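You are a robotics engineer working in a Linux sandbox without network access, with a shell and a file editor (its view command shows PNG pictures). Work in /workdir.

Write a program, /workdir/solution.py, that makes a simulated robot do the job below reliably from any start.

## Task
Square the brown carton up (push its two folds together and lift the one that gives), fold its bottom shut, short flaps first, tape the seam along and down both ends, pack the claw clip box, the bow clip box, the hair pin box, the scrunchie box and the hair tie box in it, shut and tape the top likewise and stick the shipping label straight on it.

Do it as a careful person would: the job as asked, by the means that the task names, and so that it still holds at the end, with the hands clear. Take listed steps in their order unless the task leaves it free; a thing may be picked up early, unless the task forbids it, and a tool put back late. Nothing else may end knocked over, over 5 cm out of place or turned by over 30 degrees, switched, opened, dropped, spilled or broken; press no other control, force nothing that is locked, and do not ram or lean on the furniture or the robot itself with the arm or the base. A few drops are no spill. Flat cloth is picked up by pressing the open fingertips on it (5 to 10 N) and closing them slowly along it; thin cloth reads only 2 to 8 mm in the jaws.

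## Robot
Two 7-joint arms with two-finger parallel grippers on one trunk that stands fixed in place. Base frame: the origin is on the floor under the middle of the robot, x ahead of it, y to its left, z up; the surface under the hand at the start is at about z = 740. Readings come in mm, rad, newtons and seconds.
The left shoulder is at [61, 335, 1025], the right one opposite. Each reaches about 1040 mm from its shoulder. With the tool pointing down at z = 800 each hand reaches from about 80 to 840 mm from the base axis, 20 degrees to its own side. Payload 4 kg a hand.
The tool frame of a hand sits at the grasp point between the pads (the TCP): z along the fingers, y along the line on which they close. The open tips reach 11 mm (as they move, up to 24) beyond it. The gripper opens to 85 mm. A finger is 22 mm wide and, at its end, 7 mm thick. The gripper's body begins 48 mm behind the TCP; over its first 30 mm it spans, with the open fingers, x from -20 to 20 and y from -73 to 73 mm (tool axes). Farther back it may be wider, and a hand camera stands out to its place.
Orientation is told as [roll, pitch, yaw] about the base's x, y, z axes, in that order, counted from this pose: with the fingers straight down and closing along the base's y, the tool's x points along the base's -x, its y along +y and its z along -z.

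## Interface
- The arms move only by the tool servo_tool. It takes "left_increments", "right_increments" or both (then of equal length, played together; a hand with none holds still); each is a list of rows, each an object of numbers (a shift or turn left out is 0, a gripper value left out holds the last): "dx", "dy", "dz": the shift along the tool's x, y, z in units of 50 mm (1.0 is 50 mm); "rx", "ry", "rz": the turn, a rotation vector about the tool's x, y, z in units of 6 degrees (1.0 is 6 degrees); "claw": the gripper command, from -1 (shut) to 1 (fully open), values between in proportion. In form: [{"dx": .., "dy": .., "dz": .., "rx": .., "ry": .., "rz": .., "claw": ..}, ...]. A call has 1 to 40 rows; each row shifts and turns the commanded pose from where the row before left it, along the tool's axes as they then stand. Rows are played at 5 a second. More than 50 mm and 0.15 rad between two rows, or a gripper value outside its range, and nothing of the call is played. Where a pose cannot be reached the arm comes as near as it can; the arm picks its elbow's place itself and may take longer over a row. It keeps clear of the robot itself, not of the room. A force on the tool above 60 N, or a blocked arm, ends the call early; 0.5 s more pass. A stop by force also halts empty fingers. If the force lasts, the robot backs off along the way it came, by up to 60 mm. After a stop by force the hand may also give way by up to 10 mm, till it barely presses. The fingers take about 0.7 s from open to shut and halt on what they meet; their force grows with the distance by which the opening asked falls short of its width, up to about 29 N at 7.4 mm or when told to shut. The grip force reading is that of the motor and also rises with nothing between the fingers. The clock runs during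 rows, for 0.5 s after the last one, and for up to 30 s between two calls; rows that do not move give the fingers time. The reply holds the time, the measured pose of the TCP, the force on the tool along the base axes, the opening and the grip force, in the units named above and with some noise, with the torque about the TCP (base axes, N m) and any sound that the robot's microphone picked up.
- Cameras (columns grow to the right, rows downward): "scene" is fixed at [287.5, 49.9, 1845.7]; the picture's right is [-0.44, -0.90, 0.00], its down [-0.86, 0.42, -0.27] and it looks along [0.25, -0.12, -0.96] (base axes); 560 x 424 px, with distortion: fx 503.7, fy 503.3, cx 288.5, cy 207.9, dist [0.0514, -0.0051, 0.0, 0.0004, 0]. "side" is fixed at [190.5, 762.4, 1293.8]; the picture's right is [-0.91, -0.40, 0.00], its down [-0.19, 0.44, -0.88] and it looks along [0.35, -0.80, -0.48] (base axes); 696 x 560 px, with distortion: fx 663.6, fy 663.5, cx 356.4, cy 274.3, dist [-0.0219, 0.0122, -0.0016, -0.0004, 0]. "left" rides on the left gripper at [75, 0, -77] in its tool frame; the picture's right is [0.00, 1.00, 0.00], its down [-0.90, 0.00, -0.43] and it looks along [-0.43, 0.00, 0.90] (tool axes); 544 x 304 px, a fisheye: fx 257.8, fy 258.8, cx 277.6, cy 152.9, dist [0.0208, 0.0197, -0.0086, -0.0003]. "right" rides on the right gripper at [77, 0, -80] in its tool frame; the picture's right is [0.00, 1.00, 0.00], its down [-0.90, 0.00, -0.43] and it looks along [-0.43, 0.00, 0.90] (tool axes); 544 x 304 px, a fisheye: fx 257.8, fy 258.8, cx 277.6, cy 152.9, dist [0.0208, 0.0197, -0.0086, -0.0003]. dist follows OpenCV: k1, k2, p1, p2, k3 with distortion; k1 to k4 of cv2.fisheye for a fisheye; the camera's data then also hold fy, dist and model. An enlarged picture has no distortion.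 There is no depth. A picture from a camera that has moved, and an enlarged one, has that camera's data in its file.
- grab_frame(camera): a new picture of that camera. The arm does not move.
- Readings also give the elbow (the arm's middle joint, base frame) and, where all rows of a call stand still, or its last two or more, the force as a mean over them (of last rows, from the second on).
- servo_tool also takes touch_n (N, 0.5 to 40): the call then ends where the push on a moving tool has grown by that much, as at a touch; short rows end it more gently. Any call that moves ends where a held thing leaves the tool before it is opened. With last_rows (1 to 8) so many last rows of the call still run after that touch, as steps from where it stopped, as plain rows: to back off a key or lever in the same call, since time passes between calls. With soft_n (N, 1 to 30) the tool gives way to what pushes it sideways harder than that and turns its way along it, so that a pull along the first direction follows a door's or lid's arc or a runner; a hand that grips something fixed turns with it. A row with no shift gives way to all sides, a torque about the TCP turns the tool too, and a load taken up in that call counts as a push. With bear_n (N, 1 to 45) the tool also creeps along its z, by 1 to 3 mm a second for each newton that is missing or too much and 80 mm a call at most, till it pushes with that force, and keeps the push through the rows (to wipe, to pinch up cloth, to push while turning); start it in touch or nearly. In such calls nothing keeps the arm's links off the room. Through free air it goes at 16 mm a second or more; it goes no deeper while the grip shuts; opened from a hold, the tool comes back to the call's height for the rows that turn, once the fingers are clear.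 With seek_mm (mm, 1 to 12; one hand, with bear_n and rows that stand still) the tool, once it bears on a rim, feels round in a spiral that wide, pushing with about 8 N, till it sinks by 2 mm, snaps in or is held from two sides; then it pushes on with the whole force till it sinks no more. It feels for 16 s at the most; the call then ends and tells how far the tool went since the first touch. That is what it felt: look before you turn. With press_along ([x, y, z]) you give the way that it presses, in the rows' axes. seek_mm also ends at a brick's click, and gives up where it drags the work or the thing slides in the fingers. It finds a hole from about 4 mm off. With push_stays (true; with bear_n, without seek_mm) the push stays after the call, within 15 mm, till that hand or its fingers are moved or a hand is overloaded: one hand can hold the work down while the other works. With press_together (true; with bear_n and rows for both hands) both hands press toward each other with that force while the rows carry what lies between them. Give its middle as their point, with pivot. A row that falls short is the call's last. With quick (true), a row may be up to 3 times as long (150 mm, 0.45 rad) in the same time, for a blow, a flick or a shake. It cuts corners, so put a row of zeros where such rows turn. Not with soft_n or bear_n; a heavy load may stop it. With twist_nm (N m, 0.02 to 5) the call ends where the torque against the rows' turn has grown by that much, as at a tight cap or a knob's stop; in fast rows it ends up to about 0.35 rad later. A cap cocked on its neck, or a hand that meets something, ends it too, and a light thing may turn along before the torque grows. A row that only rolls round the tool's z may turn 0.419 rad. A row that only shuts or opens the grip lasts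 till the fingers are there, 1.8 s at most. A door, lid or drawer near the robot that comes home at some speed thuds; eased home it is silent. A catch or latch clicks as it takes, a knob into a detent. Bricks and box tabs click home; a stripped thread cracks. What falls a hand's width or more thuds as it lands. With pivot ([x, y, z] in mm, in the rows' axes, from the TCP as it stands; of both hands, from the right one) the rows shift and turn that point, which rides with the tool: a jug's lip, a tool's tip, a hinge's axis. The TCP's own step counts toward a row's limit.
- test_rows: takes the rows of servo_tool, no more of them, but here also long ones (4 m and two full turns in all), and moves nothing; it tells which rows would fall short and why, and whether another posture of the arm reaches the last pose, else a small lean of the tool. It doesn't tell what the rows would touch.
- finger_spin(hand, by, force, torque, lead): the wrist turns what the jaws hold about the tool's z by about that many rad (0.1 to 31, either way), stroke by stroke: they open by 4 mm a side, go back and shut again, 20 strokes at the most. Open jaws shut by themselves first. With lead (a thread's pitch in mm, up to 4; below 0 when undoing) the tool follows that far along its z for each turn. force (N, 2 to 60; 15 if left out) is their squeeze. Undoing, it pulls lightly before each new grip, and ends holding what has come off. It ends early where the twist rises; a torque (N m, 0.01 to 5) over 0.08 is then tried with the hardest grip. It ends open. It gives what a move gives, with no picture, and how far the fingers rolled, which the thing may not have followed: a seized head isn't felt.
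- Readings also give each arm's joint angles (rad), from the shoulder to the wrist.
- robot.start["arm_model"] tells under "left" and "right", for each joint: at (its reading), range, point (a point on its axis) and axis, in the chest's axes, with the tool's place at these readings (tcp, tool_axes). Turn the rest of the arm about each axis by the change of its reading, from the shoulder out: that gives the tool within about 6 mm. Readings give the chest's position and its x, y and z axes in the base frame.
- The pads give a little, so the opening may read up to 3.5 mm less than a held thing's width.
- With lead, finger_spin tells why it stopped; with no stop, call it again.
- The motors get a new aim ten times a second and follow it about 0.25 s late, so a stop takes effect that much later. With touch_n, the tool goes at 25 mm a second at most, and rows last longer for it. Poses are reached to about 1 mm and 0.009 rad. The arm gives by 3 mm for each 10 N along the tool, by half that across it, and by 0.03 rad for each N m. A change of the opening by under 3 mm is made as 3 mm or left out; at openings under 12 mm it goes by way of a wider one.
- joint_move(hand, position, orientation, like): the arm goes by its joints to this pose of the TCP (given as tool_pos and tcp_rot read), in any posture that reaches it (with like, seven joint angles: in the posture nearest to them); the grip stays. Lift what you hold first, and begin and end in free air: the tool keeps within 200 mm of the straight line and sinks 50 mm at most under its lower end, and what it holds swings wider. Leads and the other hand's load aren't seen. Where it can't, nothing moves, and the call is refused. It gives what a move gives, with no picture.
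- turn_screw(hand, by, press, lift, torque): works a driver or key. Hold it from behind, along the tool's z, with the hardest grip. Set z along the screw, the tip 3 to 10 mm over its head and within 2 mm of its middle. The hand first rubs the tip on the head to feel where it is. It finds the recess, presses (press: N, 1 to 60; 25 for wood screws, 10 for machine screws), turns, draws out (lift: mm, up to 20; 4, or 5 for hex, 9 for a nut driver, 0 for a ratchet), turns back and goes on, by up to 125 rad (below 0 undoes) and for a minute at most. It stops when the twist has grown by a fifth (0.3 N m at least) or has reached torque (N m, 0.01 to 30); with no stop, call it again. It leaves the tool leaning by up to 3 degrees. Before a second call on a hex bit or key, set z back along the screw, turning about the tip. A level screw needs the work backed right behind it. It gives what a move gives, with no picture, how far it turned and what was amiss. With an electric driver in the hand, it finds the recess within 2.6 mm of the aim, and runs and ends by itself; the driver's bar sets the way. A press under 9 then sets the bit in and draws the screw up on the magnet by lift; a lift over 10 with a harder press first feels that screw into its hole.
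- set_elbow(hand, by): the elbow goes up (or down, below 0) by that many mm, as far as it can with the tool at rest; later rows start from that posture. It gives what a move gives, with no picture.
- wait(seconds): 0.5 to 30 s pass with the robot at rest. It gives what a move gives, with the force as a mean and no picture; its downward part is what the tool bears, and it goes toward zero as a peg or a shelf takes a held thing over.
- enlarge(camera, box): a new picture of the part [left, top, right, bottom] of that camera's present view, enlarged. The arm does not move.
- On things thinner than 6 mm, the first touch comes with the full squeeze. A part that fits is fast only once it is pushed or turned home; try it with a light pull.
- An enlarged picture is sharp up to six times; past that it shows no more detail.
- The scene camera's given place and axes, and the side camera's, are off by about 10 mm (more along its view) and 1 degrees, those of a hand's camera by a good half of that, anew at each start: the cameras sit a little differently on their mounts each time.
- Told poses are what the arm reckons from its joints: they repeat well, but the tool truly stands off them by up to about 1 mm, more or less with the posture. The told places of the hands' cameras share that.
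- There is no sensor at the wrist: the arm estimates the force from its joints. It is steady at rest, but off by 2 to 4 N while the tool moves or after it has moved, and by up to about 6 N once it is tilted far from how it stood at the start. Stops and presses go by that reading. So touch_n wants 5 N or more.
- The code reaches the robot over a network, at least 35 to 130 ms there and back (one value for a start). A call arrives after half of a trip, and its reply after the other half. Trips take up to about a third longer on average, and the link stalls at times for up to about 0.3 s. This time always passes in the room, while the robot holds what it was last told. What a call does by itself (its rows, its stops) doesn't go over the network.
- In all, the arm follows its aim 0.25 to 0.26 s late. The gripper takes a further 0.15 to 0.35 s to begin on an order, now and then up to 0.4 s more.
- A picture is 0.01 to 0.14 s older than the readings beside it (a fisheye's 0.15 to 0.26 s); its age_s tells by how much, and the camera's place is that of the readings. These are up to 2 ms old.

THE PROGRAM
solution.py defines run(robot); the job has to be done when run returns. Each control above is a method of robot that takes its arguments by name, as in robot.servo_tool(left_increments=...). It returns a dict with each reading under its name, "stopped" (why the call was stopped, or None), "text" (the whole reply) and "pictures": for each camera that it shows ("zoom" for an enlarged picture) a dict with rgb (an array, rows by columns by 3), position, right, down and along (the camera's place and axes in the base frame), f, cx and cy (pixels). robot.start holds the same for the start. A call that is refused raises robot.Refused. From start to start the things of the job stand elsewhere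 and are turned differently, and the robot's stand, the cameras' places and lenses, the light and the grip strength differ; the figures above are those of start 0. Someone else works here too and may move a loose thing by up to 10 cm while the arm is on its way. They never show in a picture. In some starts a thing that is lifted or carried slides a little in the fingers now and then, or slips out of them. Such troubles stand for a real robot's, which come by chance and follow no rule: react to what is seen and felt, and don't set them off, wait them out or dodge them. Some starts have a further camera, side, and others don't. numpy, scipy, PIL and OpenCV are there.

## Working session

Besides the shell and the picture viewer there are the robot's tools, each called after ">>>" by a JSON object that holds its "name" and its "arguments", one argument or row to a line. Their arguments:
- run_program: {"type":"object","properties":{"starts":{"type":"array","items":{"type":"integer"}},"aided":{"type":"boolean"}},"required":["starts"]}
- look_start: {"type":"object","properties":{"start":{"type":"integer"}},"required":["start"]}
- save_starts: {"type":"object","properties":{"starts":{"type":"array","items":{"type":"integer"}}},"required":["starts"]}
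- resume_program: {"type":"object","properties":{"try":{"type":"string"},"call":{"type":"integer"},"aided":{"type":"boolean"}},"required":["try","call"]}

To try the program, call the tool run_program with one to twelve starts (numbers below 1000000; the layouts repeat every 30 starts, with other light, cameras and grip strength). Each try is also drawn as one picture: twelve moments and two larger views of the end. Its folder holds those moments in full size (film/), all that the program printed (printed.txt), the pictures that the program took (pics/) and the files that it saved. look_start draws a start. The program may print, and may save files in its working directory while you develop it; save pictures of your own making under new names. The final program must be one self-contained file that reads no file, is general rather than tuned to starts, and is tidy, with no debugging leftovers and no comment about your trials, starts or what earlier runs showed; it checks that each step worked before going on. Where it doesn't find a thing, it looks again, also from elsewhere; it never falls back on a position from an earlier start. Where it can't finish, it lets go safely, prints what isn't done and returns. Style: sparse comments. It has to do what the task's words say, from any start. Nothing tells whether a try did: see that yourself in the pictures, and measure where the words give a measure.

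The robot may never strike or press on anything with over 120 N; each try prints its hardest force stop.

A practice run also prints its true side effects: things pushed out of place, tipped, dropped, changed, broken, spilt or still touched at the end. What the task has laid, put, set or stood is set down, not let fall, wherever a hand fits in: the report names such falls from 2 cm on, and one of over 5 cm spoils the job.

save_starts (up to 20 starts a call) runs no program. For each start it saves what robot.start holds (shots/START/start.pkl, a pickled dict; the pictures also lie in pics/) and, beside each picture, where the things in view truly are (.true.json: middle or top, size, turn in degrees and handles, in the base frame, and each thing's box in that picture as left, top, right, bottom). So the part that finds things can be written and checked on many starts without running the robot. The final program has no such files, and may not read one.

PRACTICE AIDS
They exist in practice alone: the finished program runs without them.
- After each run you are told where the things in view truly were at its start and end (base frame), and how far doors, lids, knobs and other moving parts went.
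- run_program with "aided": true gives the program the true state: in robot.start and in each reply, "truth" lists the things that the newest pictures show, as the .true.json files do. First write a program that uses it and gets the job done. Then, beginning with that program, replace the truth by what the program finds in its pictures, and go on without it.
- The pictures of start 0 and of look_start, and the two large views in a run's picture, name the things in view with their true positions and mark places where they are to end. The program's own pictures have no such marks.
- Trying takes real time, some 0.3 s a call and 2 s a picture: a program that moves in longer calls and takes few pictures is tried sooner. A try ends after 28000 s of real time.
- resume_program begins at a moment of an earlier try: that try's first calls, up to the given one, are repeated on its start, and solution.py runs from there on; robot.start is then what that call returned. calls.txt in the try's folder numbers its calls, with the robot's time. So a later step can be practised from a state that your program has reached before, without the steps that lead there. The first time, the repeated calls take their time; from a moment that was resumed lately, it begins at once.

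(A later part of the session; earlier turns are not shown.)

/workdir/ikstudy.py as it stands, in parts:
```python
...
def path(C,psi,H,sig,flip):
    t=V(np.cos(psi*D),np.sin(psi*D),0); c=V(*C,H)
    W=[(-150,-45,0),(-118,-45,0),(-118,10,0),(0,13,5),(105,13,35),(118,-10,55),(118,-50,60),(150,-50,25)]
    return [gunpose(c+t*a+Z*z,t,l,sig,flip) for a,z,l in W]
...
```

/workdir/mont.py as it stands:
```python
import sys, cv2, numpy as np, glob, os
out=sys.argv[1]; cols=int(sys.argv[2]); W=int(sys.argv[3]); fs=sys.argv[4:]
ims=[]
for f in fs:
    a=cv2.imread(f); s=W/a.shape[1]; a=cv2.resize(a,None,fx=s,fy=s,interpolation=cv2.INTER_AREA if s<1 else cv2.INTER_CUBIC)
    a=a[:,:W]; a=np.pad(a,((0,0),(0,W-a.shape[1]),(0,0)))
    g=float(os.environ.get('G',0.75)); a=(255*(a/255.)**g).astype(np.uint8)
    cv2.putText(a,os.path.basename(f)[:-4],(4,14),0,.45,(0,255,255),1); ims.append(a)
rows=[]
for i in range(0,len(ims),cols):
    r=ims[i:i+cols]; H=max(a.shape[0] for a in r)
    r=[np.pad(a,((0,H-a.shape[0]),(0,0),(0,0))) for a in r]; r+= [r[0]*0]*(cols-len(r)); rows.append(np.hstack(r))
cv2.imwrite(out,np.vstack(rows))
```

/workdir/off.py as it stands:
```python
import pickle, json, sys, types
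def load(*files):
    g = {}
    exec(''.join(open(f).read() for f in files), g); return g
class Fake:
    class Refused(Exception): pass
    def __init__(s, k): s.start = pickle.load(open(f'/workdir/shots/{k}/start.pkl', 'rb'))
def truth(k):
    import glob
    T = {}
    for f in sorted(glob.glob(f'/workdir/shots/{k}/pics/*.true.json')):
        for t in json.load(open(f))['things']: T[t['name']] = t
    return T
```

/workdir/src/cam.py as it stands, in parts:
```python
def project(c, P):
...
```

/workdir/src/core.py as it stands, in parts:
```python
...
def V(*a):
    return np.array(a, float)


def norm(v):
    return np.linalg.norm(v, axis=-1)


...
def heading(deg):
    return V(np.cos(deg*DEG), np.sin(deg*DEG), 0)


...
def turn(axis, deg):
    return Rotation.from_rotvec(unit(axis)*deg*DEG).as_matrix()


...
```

>>> {"name": "resume_program", "arguments": {
  "try": "039_start7",
  "call": 295,
  "aided": true
}}

```text
start 7: the program crashed; ended at 508 s after 44 calls; force stops 0; side effects: none; picture: runs/040_start7/film.png
truly, at the start (base frame, mm): brown carton middle [469.0, 49.0, 742.0], turned -96.0 degrees; claw clip box middle [562.0, -418.0, 761.0], turned -171.0 degrees; brown carton inside top [430.0, 54.0, 818.0], turned -96.0 degrees; bow clip box middle [464.0, -428.0, 757.0], turned -176.0 degrees; hair pin box middle [557.0, -350.0, 754.0], turned -175.0 degrees; scrunchie box middle [446.0, -326.0, 761.0], turned -169.0 degrees; hair tie box middle [548.0, -287.0, 758.0], turned -172.0 degrees; shipping label middle [531.0, 478.0, 815.0], turned -97.0 degrees; white order tray middle [506.0, -358.0, 747.0], turned -173.0 degrees; brown carton left wall middle [472.0, 79.0, 748.0], turned to 2.0 degrees (shut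 90.0, open 0.0); brown carton left bottom flap middle [393.0, 88.0, 748.0], turned to 0.0 degrees (shut 90.0, open 0.0); brown carton front bottom flap middle [386.0, 59.0, 742.0], turned to 0.0 degrees (shut 90.0, open 0.0); brown carton left top flap middle [552.0, 70.0, 748.0], turned to 0.0 degrees (shut 90.0, open 0.0); brown carton front top flap middle [552.0, 40.0, 742.0], turned to 0.0 degrees (shut 90.0, open 0.0); brown carton back wall middle [452.0, -100.0, 751.0], turned to 178.0 degrees (shut 90.0, open 0.0); brown carton back bottom flap middle [369.0, -90.0, 751.0], turned to 0.0 degrees (shut 90.0, open 0.0)
truly, at the end (base frame, mm): brown carton middle [414.0, -18.0, 861.0], turned -133.0 degrees; claw clip box middle [562.0, -418.0, 761.0], turned -171.0 degrees; brown carton inside top [470.0, -70.0, 901.0], turned -133.0 degrees; bow clip box middle [464.0, -428.0, 757.0], turned -176.0 degrees; hair pin box middle [557.0, -350.0, 754.0], turned -175.0 degrees; scrunchie box middle [446.0, -326.0, 761.0], turned -169.0 degrees; hair tie box middle [548.0, -287.0, 758.0], turned -172.0 degrees; shipping label middle [440.0, -47.0, 909.0], turned -43.0 degrees; brown carton front bottom flap middle [442.0, -44.0, 907.0], turned to 90.0 degrees (shut 90.0, open 0.0); brown carton left bottom flap middle [517.0, -20.0, 903.0], turned to 89.7 degrees (shut 90.0, open 0.0); brown carton right bottom flap middle [423.0, -120.0, 903.0], turned to 89.7 degrees (shut 90.0, open 0.0); brown carton back bottom flap middle [499.0, -96.0, 907.0], turned to 89.9 degrees (shut 90.0, open 0.0); brown carton left wall middle [543.0, 8.0, 861.0], turned to 90.2 degrees (shut 90.0, open 0.0); brown carton right wall middle [398.0, -148.0, 861.0], turned to 90.2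 degrees (shut 90.0, open 0.0); brown carton back wall middle [527.0, -122.0, 861.0], turned to 89.8 degrees (shut 90.0, open 0.0); brown carton front top flap middle [414.0, -18.0, 778.0], turned to 0.1 degrees (shut 90.0, open 0.0)
truly, parts that move: brown carton left wall turns from 90 (shut) to 0 (open) degrees: 2 at the start, 2 to 90.2 on the way, 90.2 at the end; brown carton left bottom flap turns from 90 (shut) to 0 (open) degrees: 0 at the start, 0 to 89.7 on the way, 89.7 at the end; brown carton front bottom flap turns from 90 (shut) to 0 (open) degrees: 0 at the start, 0 to 90 on the way, 90 at the end; brown carton left top flap turns from 90 (shut) to 0 (open) degrees: 0 at the start, 0 to 0 on the way, -0 at the end; brown carton front top flap turns from 90 (shut) to 0 (open) degrees: 0 at the start, 0 to 0.1 on the way, 0.1 at the end; brown carton back wall turns from 90 (shut) to 0 (open) degrees: 178 at the start, 89.8 to 178 on the way, 89.8 at the end; brown carton back bottom flap turns from 90 (shut) to 0 (open) degrees: 0 at the start, 0 to 89.9 on the way, 89.9 at the end; brown carton right bottom flap turns from 90 (shut) to 0 (open) degrees: 89.7 at the start, 89.7 to 89.7 on the way, 89.7 at the end
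    joint_move left t=473 [1.22, 0.52, -0.2, 2.12, 1.62, 1.3, 1.8]
67.179882638772
0 over FL [-1.   0.   2.5] FR [-1.5 -0.4  1.6] 0.5 [-5.1 37.7 90. ] 47.0 35 [971.0, 1026.0] []
1 50 FL [-3.4 -1.8  1.1] FR [-1.6 -0.4  1.6] 0.5 [-5.7 38.4 30. ] 47.0 35 [912.0, 966.0] []
2 22 FL [-1.6 -0.3  0.8] FR [-1.6 -0.4  1.6] 0.5 [ 0.7 38.9 14. ] 47.0 16 [909.0, 938.0] []
3 pressed FL [-3.9 -0.4  1.2] FR [-0.7 -1.   6.9] 0.5 [-0.8 38.9 14. ] 47.0 25 [909.0, 938.0] []
4 wiped FL [-6.6 -1.1  3. ] FR [ 7.7 -0.9  5.1] 0.5 [-4.3 38.4 15. ] 47.0 27 [909.0, 939.0] []
5 opened FL [-3.1 -0.7  2.6] FR [ 1.8 -0.3  5.9] 13.9 [-0.9 36.1 16. ] 47.0 0 [909.0, 941.0] []
6 out20 FL [-1.1 -1.2  0.6] FR [ 1.8 -0.3  5.9] 13.9 [-5.8 37.  13. ] 47.0 0 [909.0, 934.0] []
7 out60 FL [-1.5 -1.4  0.9] FR [ 1.8 -0.3  5.9] 13.9 [-8.6 38.5  3. ] 47.0 0 [909.0, 916.0] []
8 wiped FL [-2.7 -2.   3.1] FR [3.1 0.  5.3] 13.9 [-60.9  38.9   0. ] 47.0 0 [909.0, 910.0] []
Traceback (most recent call last):
  File "solution.py", line 470, in run
    b.go('right', press(-44, 60), shift(press(38, 150), -120*g+60*t)); st('end'); print(TRUTH['shipping label'])
    ~~~~^^^^^^^^^^^^^^^^^^^^^^^^^^^^^^^^^^^^^^^^^^^^^^^^^^^^^^^^^^^^^
  File "solution.py", line 231, in go
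    return self.play(dense(self.aim, {h: poses}, step, angle), {h: gap}, **options)
           ~~~~~~~~~^^^^^^^^^^^^^^^^^^^^^^^^^^^^^^^^^^^^^^^^^^^^^^^^^^^^^^^^^^^^^^^
  File "solution.py", line 227, in play
    raise Failed(trouble)
<run_path>.Failed: right hand out of reach, approached as far as the arm can: row 8 (row 8: joint 4, 6 at its end (1 is at the shoulder); short by 22.0 mm and 0.0 rad)
```

```bash
cd /workdir && R=$(ls -d runs/*/ | tail -1); python3 mont.py tmp/m.png 5 280 $R/z[0-9].png
```

```text
(no output)
```

View /workdir/tmp/m.png

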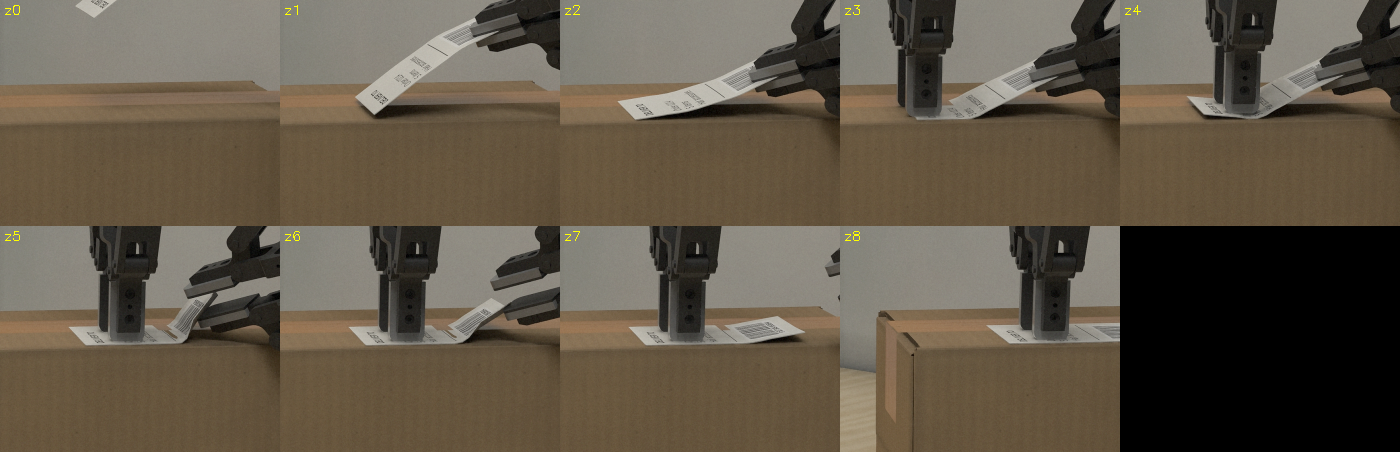

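```bash
cd /workdir
G=1 python3 mont.py tmp/m.png 6 300 $(for k in $(seq 0 29); do ls shots/$k/pics/*scene.png; done)
```

```text
(no output)
```

View /workdir/tmp/m.png

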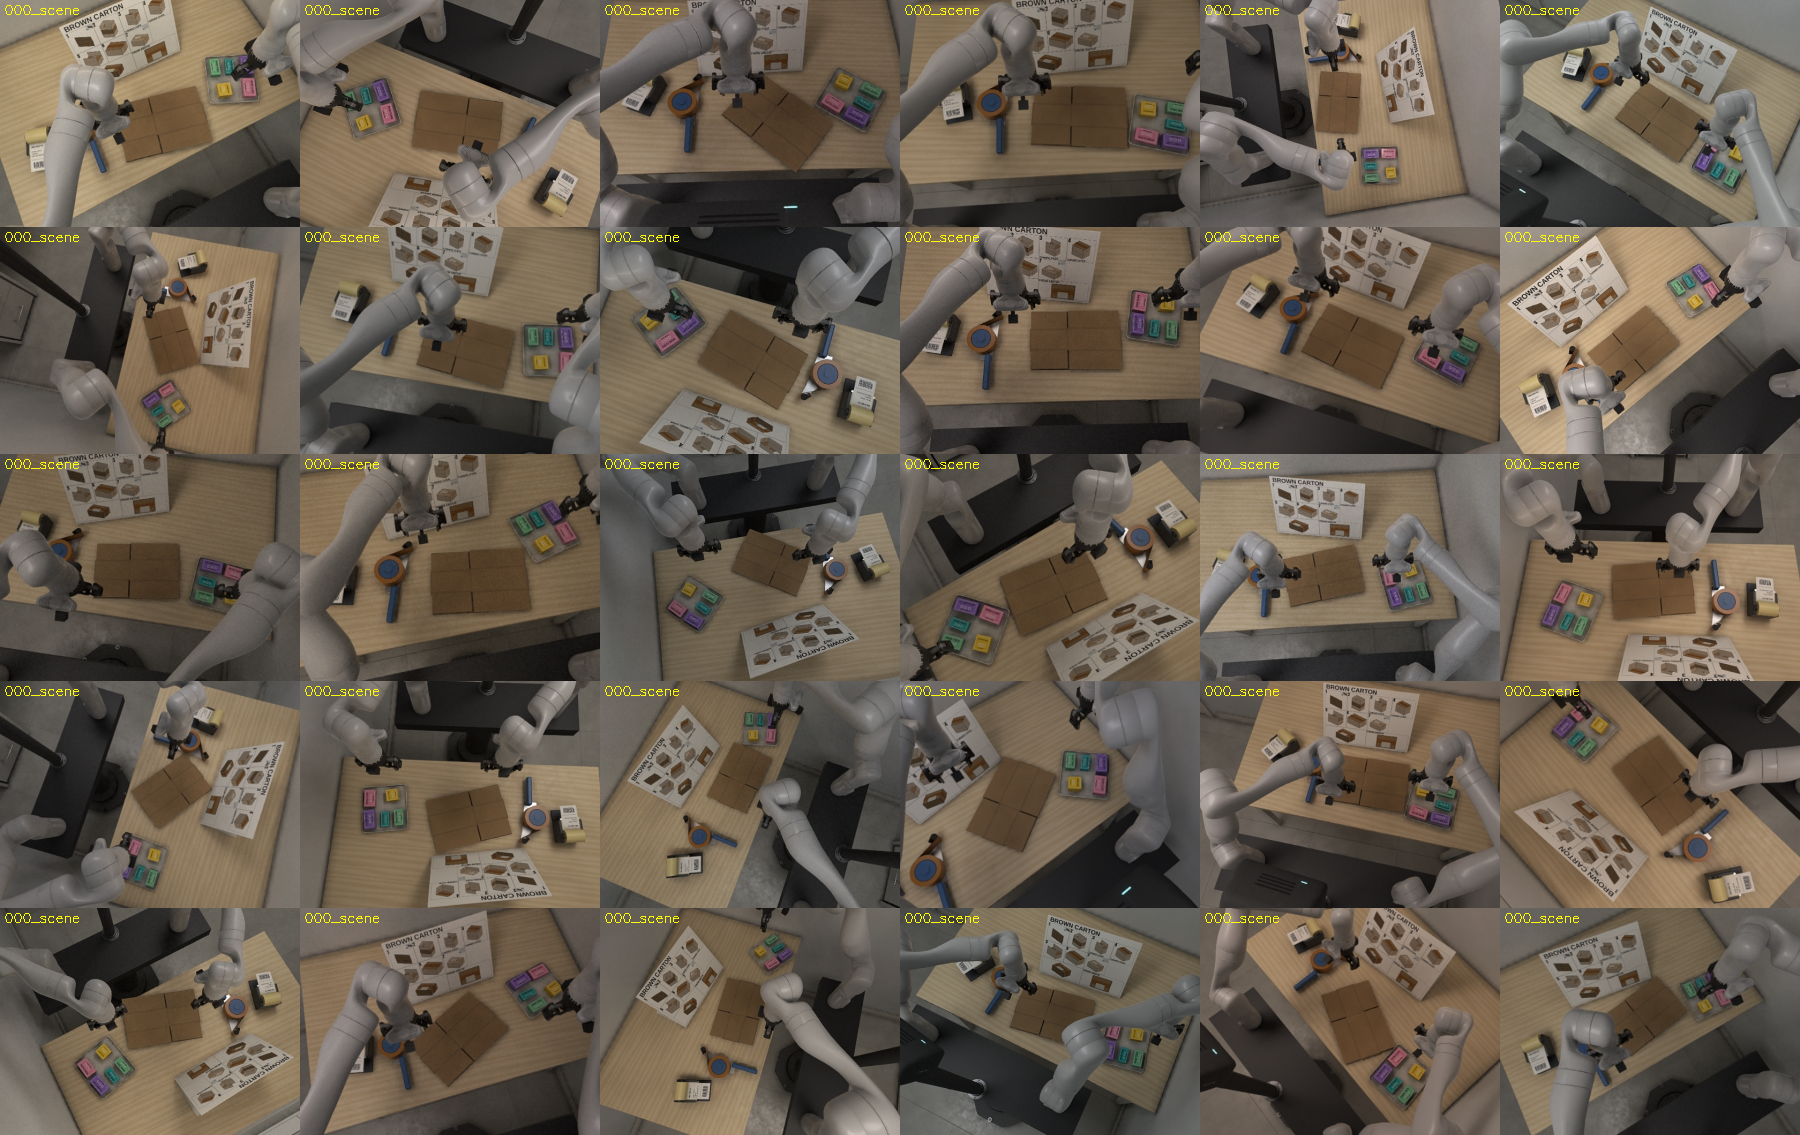

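```bash
cd /workdir && cat > tmp/lay.py <<'E'
import sys; sys.path.insert(0,'/workdir')
from off import *
globals().update(load('src/core.py','src/cam.py'))
import collections
N=collections.Counter()
out={}
for k in range(30):
    T=truth(k); N.update(n for n in T if 'flap' not in n and 'wall' not in n)
    c=Fake(k).start['pictures']['scene']
    xs=np.arange(100,1200,4.); ys=np.arange(-900,800,4.)
    P=np.stack(np.broadcast_arrays(xs[:,None],ys[None],740.),-1); uv=project(c,P).astype(np.float32)
    im=cv2.remap(c['rgb'],uv[...,0],uv[...,1],cv2.INTER_LINEAR).astype(float)+1
    seen=im.sum(-1)>4
    wood=(im[...,2]/im[...,0]<.78)&(im[...,0]>70)&(im[...,1]/im[...,0]>.7)&(im[...,1]/im[...,0]<.95)
    wood=cv2.morphologyEx(np.uint8(wood),cv2.MORPH_OPEN,np.ones((5,5)))>0
    rx=xs[wood.sum(1)>40]; ry=ys[wood.sum(0)>25]
    white=cv2.morphologyEx(np.uint8((im[...,2]/im[...,0]>.8)&(im[...,0]>.8*np.median(im[wood][:,0]))),cv2.MORPH_CLOSE,np.ones((3,3)))
    f=lambda n:'%4.0f %4.0f %4.0f'%(*T[n]['centre'][:2],T[n]['yaw']) if n in T else ' '*14
    print('%2d'%k,'edge %3.0f R %4.0f L %3.0f'%(rx[0],ry[0],ry[-1]),'|c',f('brown carton'),'|t',f('white order tray'),'|g',f('blue tape gun'),'|l',f('carton leaflet'))
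    out[k]=(rx[0],ry[0],ry[-1])
print(N); pickle.dump(out,open('tmp/edges.pkl','wb'))
E
python3 tmp/lay.py
```

```text
 0 edge 332 R -708 L 548 |c  535  -16 -103 |t  556 -439  156 |g  596  210   -3 |l               
 1 edge 196 R -668 L 560 |c  383  -13  -76 |t  474 -456   41 |g                |l  733  -28  -77
 2 edge 208 R -668 L 588 |c  441  -56 -131 |t  472 -408   56 |g                |l               
 3 edge 256 R -704 L 520 |c  474  -54  -96 |t  416 -428   75 |g  484  188    1 |l               
 4 edge 336 R -680 L 576 |c  532    1 -103 |t                |g  533  207    0 |l               
 5 edge 264 R -572 L 664 |c  537   28  -95 |t  502 -373   -1 |g  533  298    0 |l               
 6 edge 260 R -648 L 616 |c  460    4  -62 |t  539 -430   45 |g  440  233    4 |l               
 7 edge 300 R -532 L 708 |c  469   49  -96 |t  506 -358 -173 |g                |l               
 8 edge 304 R -588 L 612 |c  546  103 -104 |t  479 -328  -35 |g                |l               
 9 edge 256 R -604 L 656 |c  488    5  -91 |t  574 -393  -11 |g  449  284   -2 |l  764   65  -97
10 edge 260 R -644 L 608 |c  471   47  -99 |t  539 -403   76 |g  486  242    0 |l               
11 edge 396 R -556 L 692 |c                |t                |g  616  334   -1 |l               
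12 edge 372 R -696 L 516 |c  541  -48  -82 |t  536 -472  -97 |g  534  199    0 |l               
13 edge 236 R -600 L 584 |c  440   16  -98 |t  582 -356 -165 |g  483  261  -15 |l  776   54  -86
14 edge 292 R -588 L 636 |c  505   66 -123 |t                |g  532  293   -3 |l               
15 edge 220 R -708 L 524 |c  444  -99 -100 |t  402 -503   41 |g                |l  713 -112  -94
16 edge 264 R -580 L 636 |c  525   92  -81 |t  466 -368   11 |g  500  301   -1 |l               
17 edge 240 R -656 L 584 |c  470   13  -84 |t                |g                |l               
18 edge 340 R -612 L 640 |c  616   81 -127 |t  532 -372   86 |g  551  283   -1 |l               
19 edge 348 R -672 L 552 |c  600   -1  -74 |t  596 -466 -173 |g  577  221    1 |l               
20 edge 404 R -716 L 536 |c  600 -110  -93 |t  599 -507  109 |g                |l               
21 edge 216 R -596 L 416 |c  444  -20  -58 |t  404 -398  138 |g                |l  742   70  -82
22 edge 296 R -700 L 536 |c  523  -22  -88 |t  480 -401   84 |g  515  177   -1 |l               
23 edge 296 R -760 L 556 |c  500  -21  -98 |t  558 -489 -176 |g  531  182   -3 |l               
24 edge 304 R -568 L 668 |c  476   91 -109 |t                |g  538  341   -2 |l  816  149  -88
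25 edge 324 R -764 L 472 |c  538  -64  -62 |t                |g  568  135    0 |l               
26 edge 360 R -732 L 528 |c  562  -38  -87 |t  497 -522   54 |g  524  205    1 |l               
27 edge 216 R -732 L 508 |c  395  -72  -80 |t                |g  417  138   -3 |l               
28 edge 240 R -572 L 712 |c  463   78 -111 |t  417 -314    8 |g  458  332    1 |l               
29 edge 344 R -620 L 596 |c  569  -12  -81 |t  518 -406  175 |g  522  239    1 |l               
Counter({'claw clip box': 30, 'brown carton inside': 30, 'bow clip box': 30, 'hair pin box': 30, 'scrunchie box': 30, 'hair tie box': 30, 'shipping label': 30, 'brown carton': 29, 'white order tray': 23, 'blue tape gun': 22, 'carton leaflet': 6, 'label feeder': 1})
```

>>> {"name": "save_starts", "arguments": {
  "starts": [30,31,32,33,34,35,36,37,38,39,40,41,42,43,44,45,46,47,48,49]
}}

```text
shots/30: start.pkl, pics/000_scene.true.json, pics/000_right.true.json, pics/000_left.true.json, pics/000_side.true.json
shots/31: start.pkl, pics/000_scene.true.json, pics/000_right.true.json, pics/000_left.true.json, pics/000_side.true.json
shots/32: start.pkl, pics/000_scene.true.json, pics/000_right.true.json, pics/000_left.true.json, pics/000_side.true.json
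shots/33: start.pkl, pics/000_scene.true.json, pics/000_right.true.json, pics/000_left.true.json, pics/000_side.true.json
shots/34: start.pkl, pics/000_scene.true.json, pics/000_right.true.json, pics/000_left.true.json, pics/000_side.true.json
shots/35: start.pkl, pics/000_scene.true.json, pics/000_right.true.json, pics/000_left.true.json, pics/000_side.true.json
shots/36: start.pkl, pics/000_scene.true.json, pics/000_right.true.json, pics/000_left.true.json, pics/000_side.true.json
shots/37: start.pkl, pics/000_scene.true.json, pics/000_right.true.json, pics/000_left.true.json, pics/000_side.true.json
shots/38: start.pkl, pics/000_scene.true.json, pics/000_right.true.json, pics/000_left.true.json, pics/000_side.true.json
shots/39: start.pkl, pics/000_scene.true.json, pics/000_right.true.json, pics/000_left.true.json, pics/000_side.true.json
shots/40: start.pkl, pics/000_scene.true.json, pics/000_right.true.json, pics/000_left.true.json, pics/000_side.true.json
shots/41: start.pkl, pics/000_scene.true.json, pics/000_right.true.json, pics/000_left.true.json, pics/000_side.true.json
shots/42: start.pkl, pics/000_scene.true.json, pics/000_right.true.json, pics/000_left.true.json, pics/000_side.true.json
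shots/43: start.pkl, pics/000_scene.true.json, pics/000_right.true.json, pics/000_left.true.json, pics/000_side.true.json
shots/44: start.pkl, pics/000_scene.true.json, pics/000_right.true.json, pics/000_left.true.json, pics/000_side.true.json
shots/45: start.pkl, pics/000_scene.true.json, pics/000_right.true.json, pics/000_left.true.json, pics/000_side.true.json
shots/46: start.pkl, pics/000_scene.true.json, pics/000_right.true.json, pics/000_left.true.json, pics/000_side.true.json
shots/47: start.pkl, pics/000_scene.true.json, pics/000_right.true.json, pics/000_left.true.json, pics/000_side.true.json
shots/48: start.pkl, pics/000_scene.true.json, pics/000_right.true.json, pics/000_left.true.json, pics/000_side.true.json
shots/49: start.pkl, pics/000_scene.true.json, pics/000_right.true.json, pics/000_left.true.json, pics/000_side.true.json
```

>>> {"name": "save_starts", "arguments": {
  "starts": [50,51,52,53,54,55,56,57,58,59,61,62,68,71,75,77,80,87,88,84]
}}

```text
shots/50: start.pkl, pics/000_scene.true.json, pics/000_right.true.json, pics/000_left.true.json, pics/000_side.true.json
shots/51: start.pkl, pics/000_scene.true.json, pics/000_right.true.json, pics/000_left.true.json, pics/000_side.true.json
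shots/52: start.pkl, pics/000_scene.true.json, pics/000_right.true.json, pics/000_left.true.json, pics/000_side.true.json
shots/53: start.pkl, pics/000_scene.true.json, pics/000_right.true.json, pics/000_left.true.json, pics/000_side.true.json
shots/54: start.pkl, pics/000_scene.true.json, pics/000_right.true.json, pics/000_left.true.json, pics/000_side.true.json
shots/55: start.pkl, pics/000_scene.true.json, pics/000_right.true.json, pics/000_left.true.json, pics/000_side.true.json
shots/56: start.pkl, pics/000_scene.true.json, pics/000_right.true.json, pics/000_left.true.json, pics/000_side.true.json
shots/57: start.pkl, pics/000_scene.true.json, pics/000_right.true.json, pics/000_left.true.json, pics/000_side.true.json
shots/58: start.pkl, pics/000_scene.true.json, pics/000_right.true.json, pics/000_left.true.json, pics/000_side.true.json
shots/59: start.pkl, pics/000_scene.true.json, pics/000_right.true.json, pics/000_left.true.json, pics/000_side.true.json
shots/61: start.pkl, pics/000_scene.true.json, pics/000_right.true.json, pics/000_left.true.json, pics/000_side.true.json
shots/62: start.pkl, pics/000_scene.true.json, pics/000_right.true.json, pics/000_left.true.json, pics/000_side.true.json
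shots/68: start.pkl, pics/000_scene.true.json, pics/000_right.true.json, pics/000_left.true.json, pics/000_side.true.json
shots/71: start.pkl, pics/000_scene.true.json, pics/000_right.true.json, pics/000_left.true.json, pics/000_side.true.json
shots/75: start.pkl, pics/000_scene.true.json, pics/000_right.true.json, pics/000_left.true.json, pics/000_side.true.json
shots/77: start.pkl, pics/000_scene.true.json, pics/000_right.true.json, pics/000_left.true.json, pics/000_side.true.json
shots/80: start.pkl, pics/000_scene.true.json, pics/000_right.true.json, pics/000_left.true.json, pics/000_side.true.json
shots/87: start.pkl, pics/000_scene.true.json, pics/000_right.true.json, pics/000_left.true.json, pics/000_side.true.json
shots/88: start.pkl, pics/000_scene.true.json, pics/000_right.true.json, pics/000_left.true.json, pics/000_side.true.json
shots/84: start.pkl, pics/000_scene.true.json, pics/000_right.true.json, pics/000_left.true.json, pics/000_side.true.json
```

```bash
cd /workdir && python3 - <<'E'
from off import *
import os
for k in (0,1,7,15,28):
    for j in (k,k+30,k+60):
        if os.path.exists(f'shots/{j}'):
            T=truth(j); s=Fake(j).start
            print(j,[ (T[n]['centre'][:2],T[n]['yaw']) for n in ('claw clip box','shipping label','brown carton') if n in T], s['left_tool_pos'], s['right_tool_pos'], s['chest position'])
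E
```

```text
0 [([573.0, -518.0], 158.0), ([596.0, 381.0], -107.0), ([535.0, -16.0], -103.0)] [537.4, 80.9, 1013.5] [490.0, -390.3, 994.5] [0.2, -0.1, 1024.9]
30 [([573.0, -518.0], 158.0), ([596.0, 381.0], -107.0), ([535.0, -15.0], -103.0)] [458.7, 28.8, 993.7] [498.3, -465.1, 1061.2] [0.1, -0.1, 1024.7]
1 [([395.0, -437.0], 43.0), ([467.0, 376.0], -100.0), ([383.0, -13.0], -76.0)] [543.2, -8.1, 1074.1] [484.5, -438.3, 1040.9] [-0.1, 0.1, 1024.9]
31 [([394.0, -438.0], 43.0), ([467.0, 376.0], -100.0), ([383.0, -13.0], -76.0)] [374.2, 37.2, 1042.5] [474.8, -584.4, 1019.6] [-0.1, -0.1, 1024.8]
61 [([395.0, -437.0], 43.0), ([467.0, 376.0], -100.0), ([383.0, -13.0], -76.0)] [376.4, -24.3, 1058.5] [539.1, -481.2, 1001.8] [-0.1, 0.2, 1024.8]
7 [([562.0, -418.0], -171.0), ([531.0, 478.0], -97.0), ([469.0, 49.0], -96.0)] [455.9, 61.1, 1016.9] [546.5, -360.9, 987.3] [0.0, 0.1, 1024.6]
37 [([562.0, -418.0], -171.0), ([531.0, 478.0], -97.0), ([469.0, 49.0], -96.0)] [372.8, 48.2, 1032.1] [501.5, -376.5, 1079.4] [0.1, -0.2, 1024.8]
15 [([323.0, -484.0], 43.0), ([437.0, 361.0], -93.0), ([444.0, -99.0], -100.0)] [453.0, -77.6, 1067.5] [475.5, -583.2, 1014.9] [0.1, -0.1, 1024.8]
45 [([323.0, -484.0], 43.0), ([437.0, 361.0], -93.0), ([444.0, -99.0], -100.0)] [450.8, -90.4, 1086.0] [524.2, -540.0, 988.8] [0.1, 0.1, 1024.9]
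75 [([323.0, -484.0], 43.0), ([437.0, 361.0], -93.0), ([444.0, -99.0], -100.0)] [376.2, -5.5, 1018.4] [461.3, -567.3, 1041.6] [0.1, 0.0, 1025.0]
28 [([361.0, -255.0], 10.0), ([487.0, 503.0], -102.0), ([463.0, 78.0], -111.0)] [513.6, 177.3, 1005.0] [528.1, -290.4, 987.5] [-0.0, 0.0, 1024.6]
58 [([361.0, -255.0], 10.0), ([486.0, 503.0], -102.0), ([463.0, 78.0], -111.0)] [505.2, 200.4, 1055.2] [481.3, -253.2, 1055.8] [0.0, -0.0, 1024.7]
88 [([361.0, -255.0], 10.0), ([487.0, 503.0], -102.0), ([463.0, 78.0], -111.0)] [445.2, 114.6, 1078.0] [544.8, -276.8, 979.8] [0.1, -0.1, 1024.8]
```

```bash
cd /workdir && cat > tmp/lay2.py <<'E'
import sys,os; sys.path.insert(0,'/workdir')
from off import *
import numpy as np
E=pickle.load(open('tmp/edges.pkl','rb')); out={}
for k in range(30):
    T={}
    for j in (k,k+30,k+60):
        if os.path.exists(f'shots/{j}'): T.update(truth(j))
    miss=[n for n in ('brown carton','white order tray','blue tape gun','carton leaflet') if n not in T]
    print(k,miss, T.get('carton leaflet',{}).get('centre',''),T.get('carton leaflet',{}).get('yaw',''),end=' ; ')
    T['edges']=E[k]; out[k]=T
pickle.dump(out,open('tmp/layouts.pkl','wb'))
print(); print(out[1]['carton leaflet'], out[0]['blue tape gun'])
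E
python3 tmp/lay2.py; python3 - <<'E'
from off import *
s=Fake(7).start
print([k for k in s if k not in('pictures','arm_model','text')]); print({k:(v if k!='rgb' else v.shape) for k,v in s['pictures']['left'].items()})
E
cat runs/038_start7/calls.txt | awk '{print $4}' | sort | uniq -c
```

```text
0 ['carton leaflet']   ; 1 [] [733.0, -28.0, 873.0] -77.0 ; 2 ['blue tape gun'] [692.0, -15.0, 873.0] -87.0 ; 3 [] [757.0, -124.0, 873.0] -87.0 ; 4 ['white order tray', 'carton leaflet']   ; 5 ['carton leaflet']   ; 6 ['carton leaflet']   ; 7 ['blue tape gun', 'carton leaflet']   ; 8 ['carton leaflet']   ; 9 [] [764.0, 65.0, 873.0] -97.0 ; 10 ['carton leaflet']   ; 11 ['carton leaflet']   ; 12 ['carton leaflet']   ; 13 [] [776.0, 54.0, 873.0] -86.0 ; 14 ['carton leaflet']   ; 15 [] [713.0, -112.0, 873.0] -94.0 ; 16 ['carton leaflet']   ; 17 ['carton leaflet']   ; 18 ['carton leaflet']   ; 19 ['carton leaflet']   ; 20 ['carton leaflet']   ; 21 ['blue tape gun'] [742.0, 70.0, 873.0] -82.0 ; 22 ['carton leaflet']   ; 23 ['carton leaflet']   ; 24 [] [816.0, 149.0, 873.0] -88.0 ; 25 ['carton leaflet']   ; 26 ['carton leaflet']   ; 27 ['carton leaflet']   ; 28 ['carton leaflet']   ; 29 ['carton leaflet']   ; 
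{'name': 'carton leaflet', 'centre': [733.0, -28.0, 873.0], 'size': [420.0, 193.0, 265.0], 'yaw': -77.0, 'tilt': 0, 'foot_top_z': [740.0, 1005.0], 'box': [98, 57, 349, 320]} {'name': 'blue tape gun', 'centre': [596.0, 210.0, 769.0], 'size': [307.0, 125.0, 58.0], 'yaw': -3.0, 'tilt': 0, 'foot_top_z': [740.0, 798.0], 'handles': [[501.0, 197.0, 769.0]], 'box': [158, 315, 356, 426]}
['stopped', 't', 'left_tool_pos', 'left_tcp_rot', 'left_wrist_force', 'left_ft_torque', 'left_finger_gap', 'left_grip_force', 'left_joint angles', 'left_elbow', 'right_tool_pos', 'right_tcp_rot', 'right_wrist_force', 'right_ft_torque', 'right_finger_gap', 'right_grip_force', 'right_joint angles', 'right_elbow', 'chest position', 'chest axes']
{'position': array([ 379.2,   61.6, 1096.7]), 'right': array([-9.e-04,  1.e+00,  5.e-04]), 'down': array([9.030e-01, 6.000e-04, 4.297e-01]), 'along': array([ 4.298e-01,  8.000e-04, -9.030e-01]), 'f': 257.8, 'cx': 277.6, 'cy': 152.9, 'fy': 258.8, 'dist': array([ 0.0208,  0.0197, -0.0086, -0.0003]), 'model': 'fisheye', 'age_s': 0.174, 'rgb': (304, 544, 3)}
     10 enlarge
    102 grab_frame
      6 joint_move
    129 servo_tool
      2 set_elbow
     23 wait
```

```bash
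cd /workdir && python3 - <<'E'
from off import *
import glob,numpy as np
r=[]
for k in range(60):
    p=Fake(k).start['pictures']
    if 'side' in p: r.append((round(p['side']['along'][0],2),k,p['side']['position'].round().tolist()))
r.sort(); print(len(r), r[:4])
import os
os.system('python3 mont.py tmp/m.png 2 600 '+' '.join(f'shots/{k}/pics/000_side.png' for _,k,_ in r[:2]))
E
```

```text
60 [(np.float64(-0.41), 12, [936.0, 768.0, 1092.0]), (np.float64(-0.39), 31, [783.0, 732.0, 1261.0]), (np.float64(-0.21), 51, [644.0, 874.0, 1251.0]), (np.float64(-0.19), 21, [773.0, 1554.0, 1548.0])]
```

View /workdir/tmp/m.png

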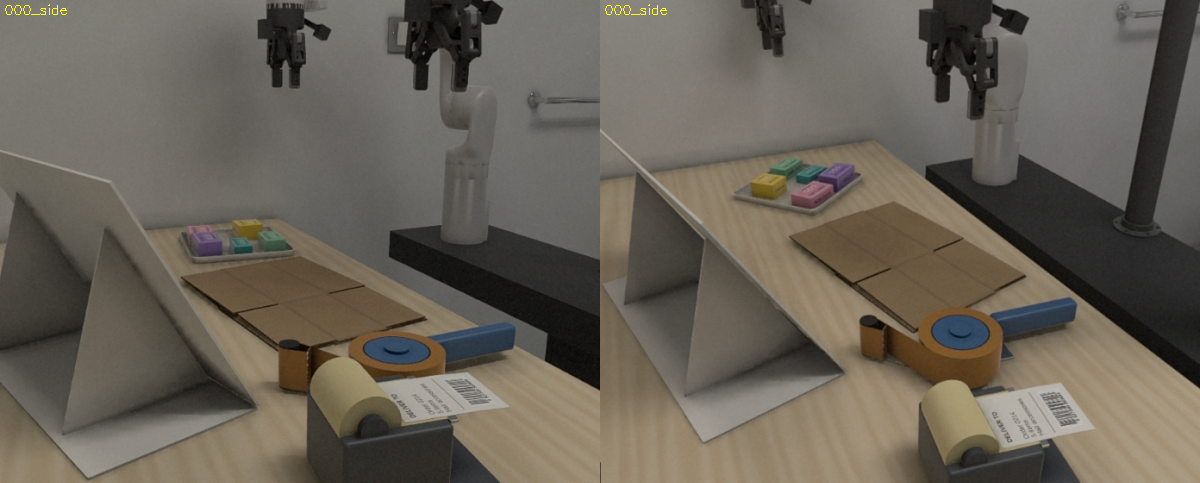

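```bash
cd /workdir
cat > tmp/lay3.py <<'E'
import sys,os; sys.path.insert(0,'/workdir')
from off import *
globals().update(load('src/core.py'))
A=pickle.load(open('tmp/layouts.pkl','rb'))
for k,T in A.items():
    e,R,L=T['edges']
    if 'carton leaflet' not in T: T['carton leaflet']=dict(centre=[e+500,R+650,873],yaw=-90,guess=1)
    if k==7: T['carton leaflet']=dict(centre=[799,125,873],yaw=-91); T['blue tape gun']=dict(centre=[525,298,769],yaw=-4.7,handles=[[431,289,769]])
    if 'blue tape gun' not in T:
        T['blue tape gun']=dict(centre=[e+220,R+880,769],yaw=0,handles=[[e+125,R+863,769]],guess=1)
    if 'white order tray' not in T:
        T['white order tray']=dict(centre=np.mean([T[n]['centre'] for n in T if n.endswith(' box')],0).tolist(),yaw=T['claw clip box']['yaw'])
    c=V(*T['brown carton']['centre']); u=heading(T['brown carton']['yaw']); v=np.cross(Z,u)
    def dist(P,n,size):
        o=np.abs((P-V(*T[n]['centre']))@turn(Z,T[n]['yaw']))[...,:2]-V(*size)/2
        return (norm(np.maximum(o,0))+np.minimum(o.max(-1),0)).min()
    rf=c+252*u; lf=c-105*u; s=np.linspace(-1,1,21)[:,None]
    G=T['blue tape gun']; Gh=V(*G['handles'][0]); GR=turn(Z,G['yaw'])
    parts=[(Gh+GR@V(129,28,0),54),(Gh+GR@V(237.5,-30,0),14),(Gh+GR@V(200,-15,0),14)]+[(Gh+GR@V(x,0,0),12) for x in (-58,-20,20,60)]
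    gd=lambda P:min((norm((P-q)[...,:2]).min()-r) for q,r in parts)
    print('%2d yaw %4d  tray: finger %4.0f fold %4.0f | gun: finger %4.0f fold %4.0f | edge: flap tip %4.0f'%(k,T['brown carton']['yaw'],dist(rf+s*v*12,'white order tray',(215,205)),dist(rf+s*v*118,'white order tray',(215,205)),gd(lf+s*v*12),gd(lf+s*v*118),(c-108*v)[0]-e))
pickle.dump(A,open('tmp/layouts.pkl','wb'))
E
python3 tmp/lay3.py
```

```text
 0 yaw -103  tray: finger   40 fold   36 | gun: finger   93 fold   74 | edge: flap tip   98
 1 yaw  -76  tray: finger   62 fold   60 | gun: finger   78 fold   34 | edge: flap tip   82
 2 yaw -131  tray: finger  139 fold   34 | gun: finger  137 fold   75 | edge: flap tip  151
 3 yaw  -96  tray: finger   18 fold    5 | gun: finger   99 fold   95 | edge: flap tip  111
 4 yaw -103  tray: finger  142 fold   80 | gun: finger   60 fold   50 | edge: flap tip   91
 5 yaw  -95  tray: finger   47 fold   41 | gun: finger  124 fold  115 | edge: flap tip  165
 6 yaw  -62  tray: finger   63 fold   39 | gun: finger   99 fold   48 | edge: flap tip  105
 7 yaw  -96  tray: finger   58 fold   34 | gun: finger  115 fold  106 | edge: flap tip   62
 8 yaw -104  tray: finger   50 fold   48 | gun: finger   45 fold   33 | edge: flap tip  137
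 9 yaw  -91  tray: finger   25 fold   25 | gun: finger  129 fold  110 | edge: flap tip  124
10 yaw  -99  tray: finger   74 fold   66 | gun: finger   52 fold   44 | edge: flap tip  104
11 yaw  -88  tray: finger  122 fold  115 | gun: finger   53 fold   35 | edge: flap tip   91
12 yaw  -82  tray: finger   67 fold   40 | gun: finger  101 fold   73 | edge: flap tip   62
13 yaw  -98  tray: finger   61 fold   16 | gun: finger  101 fold   71 | edge: flap tip   97
14 yaw -123  tray: finger  238 fold  133 | gun: finger   88 fold   49 | edge: flap tip  122
15 yaw -100  tray: finger    7 fold    7 | gun: finger  157 fold  135 | edge: flap tip  118
16 yaw  -81  tray: finger   88 fold   87 | gun: finger   60 fold   27 | edge: flap tip  154
17 yaw  -84  tray: finger   39 fold   39 | gun: finger   86 fold   69 | edge: flap tip  123
18 yaw -127  tray: finger  132 fold   75 | gun: finger   52 fold    3 | edge: flap tip  190
19 yaw  -74  tray: finger  108 fold   91 | gun: finger   79 fold   44 | edge: flap tip  148
20 yaw  -93  tray: finger   29 fold    7 | gun: finger  151 fold  140 | edge: flap tip   88
21 yaw  -58  tray: finger  124 fold   22 | gun: finger  177 fold  110 | edge: flap tip  136
22 yaw  -88  tray: finger   23 fold    8 | gun: finger   52 fold   32 | edge: flap tip  119
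23 yaw  -98  tray: finger  119 fold   97 | gun: finger   62 fold   59 | edge: flap tip   97
24 yaw -109  tray: finger   90 fold   36 | gun: finger  118 fold   89 | edge: flap tip   70
25 yaw  -62  tray: finger  125 fold  101 | gun: finger   72 fold    9 | edge: flap tip  119
26 yaw  -87  tray: finger  119 fold   80 | gun: finger   94 fold   72 | edge: flap tip   94
27 yaw  -80  tray: finger   81 fold   80 | gun: finger   77 fold   43 | edge: flap tip   73
28 yaw -111  tray: finger   53 fold    2 | gun: finger  109 fold   83 | edge: flap tip  122
29 yaw  -81  tray: finger   48 fold   22 | gun: finger  103 fold   70 | edge: flap tip  118
```

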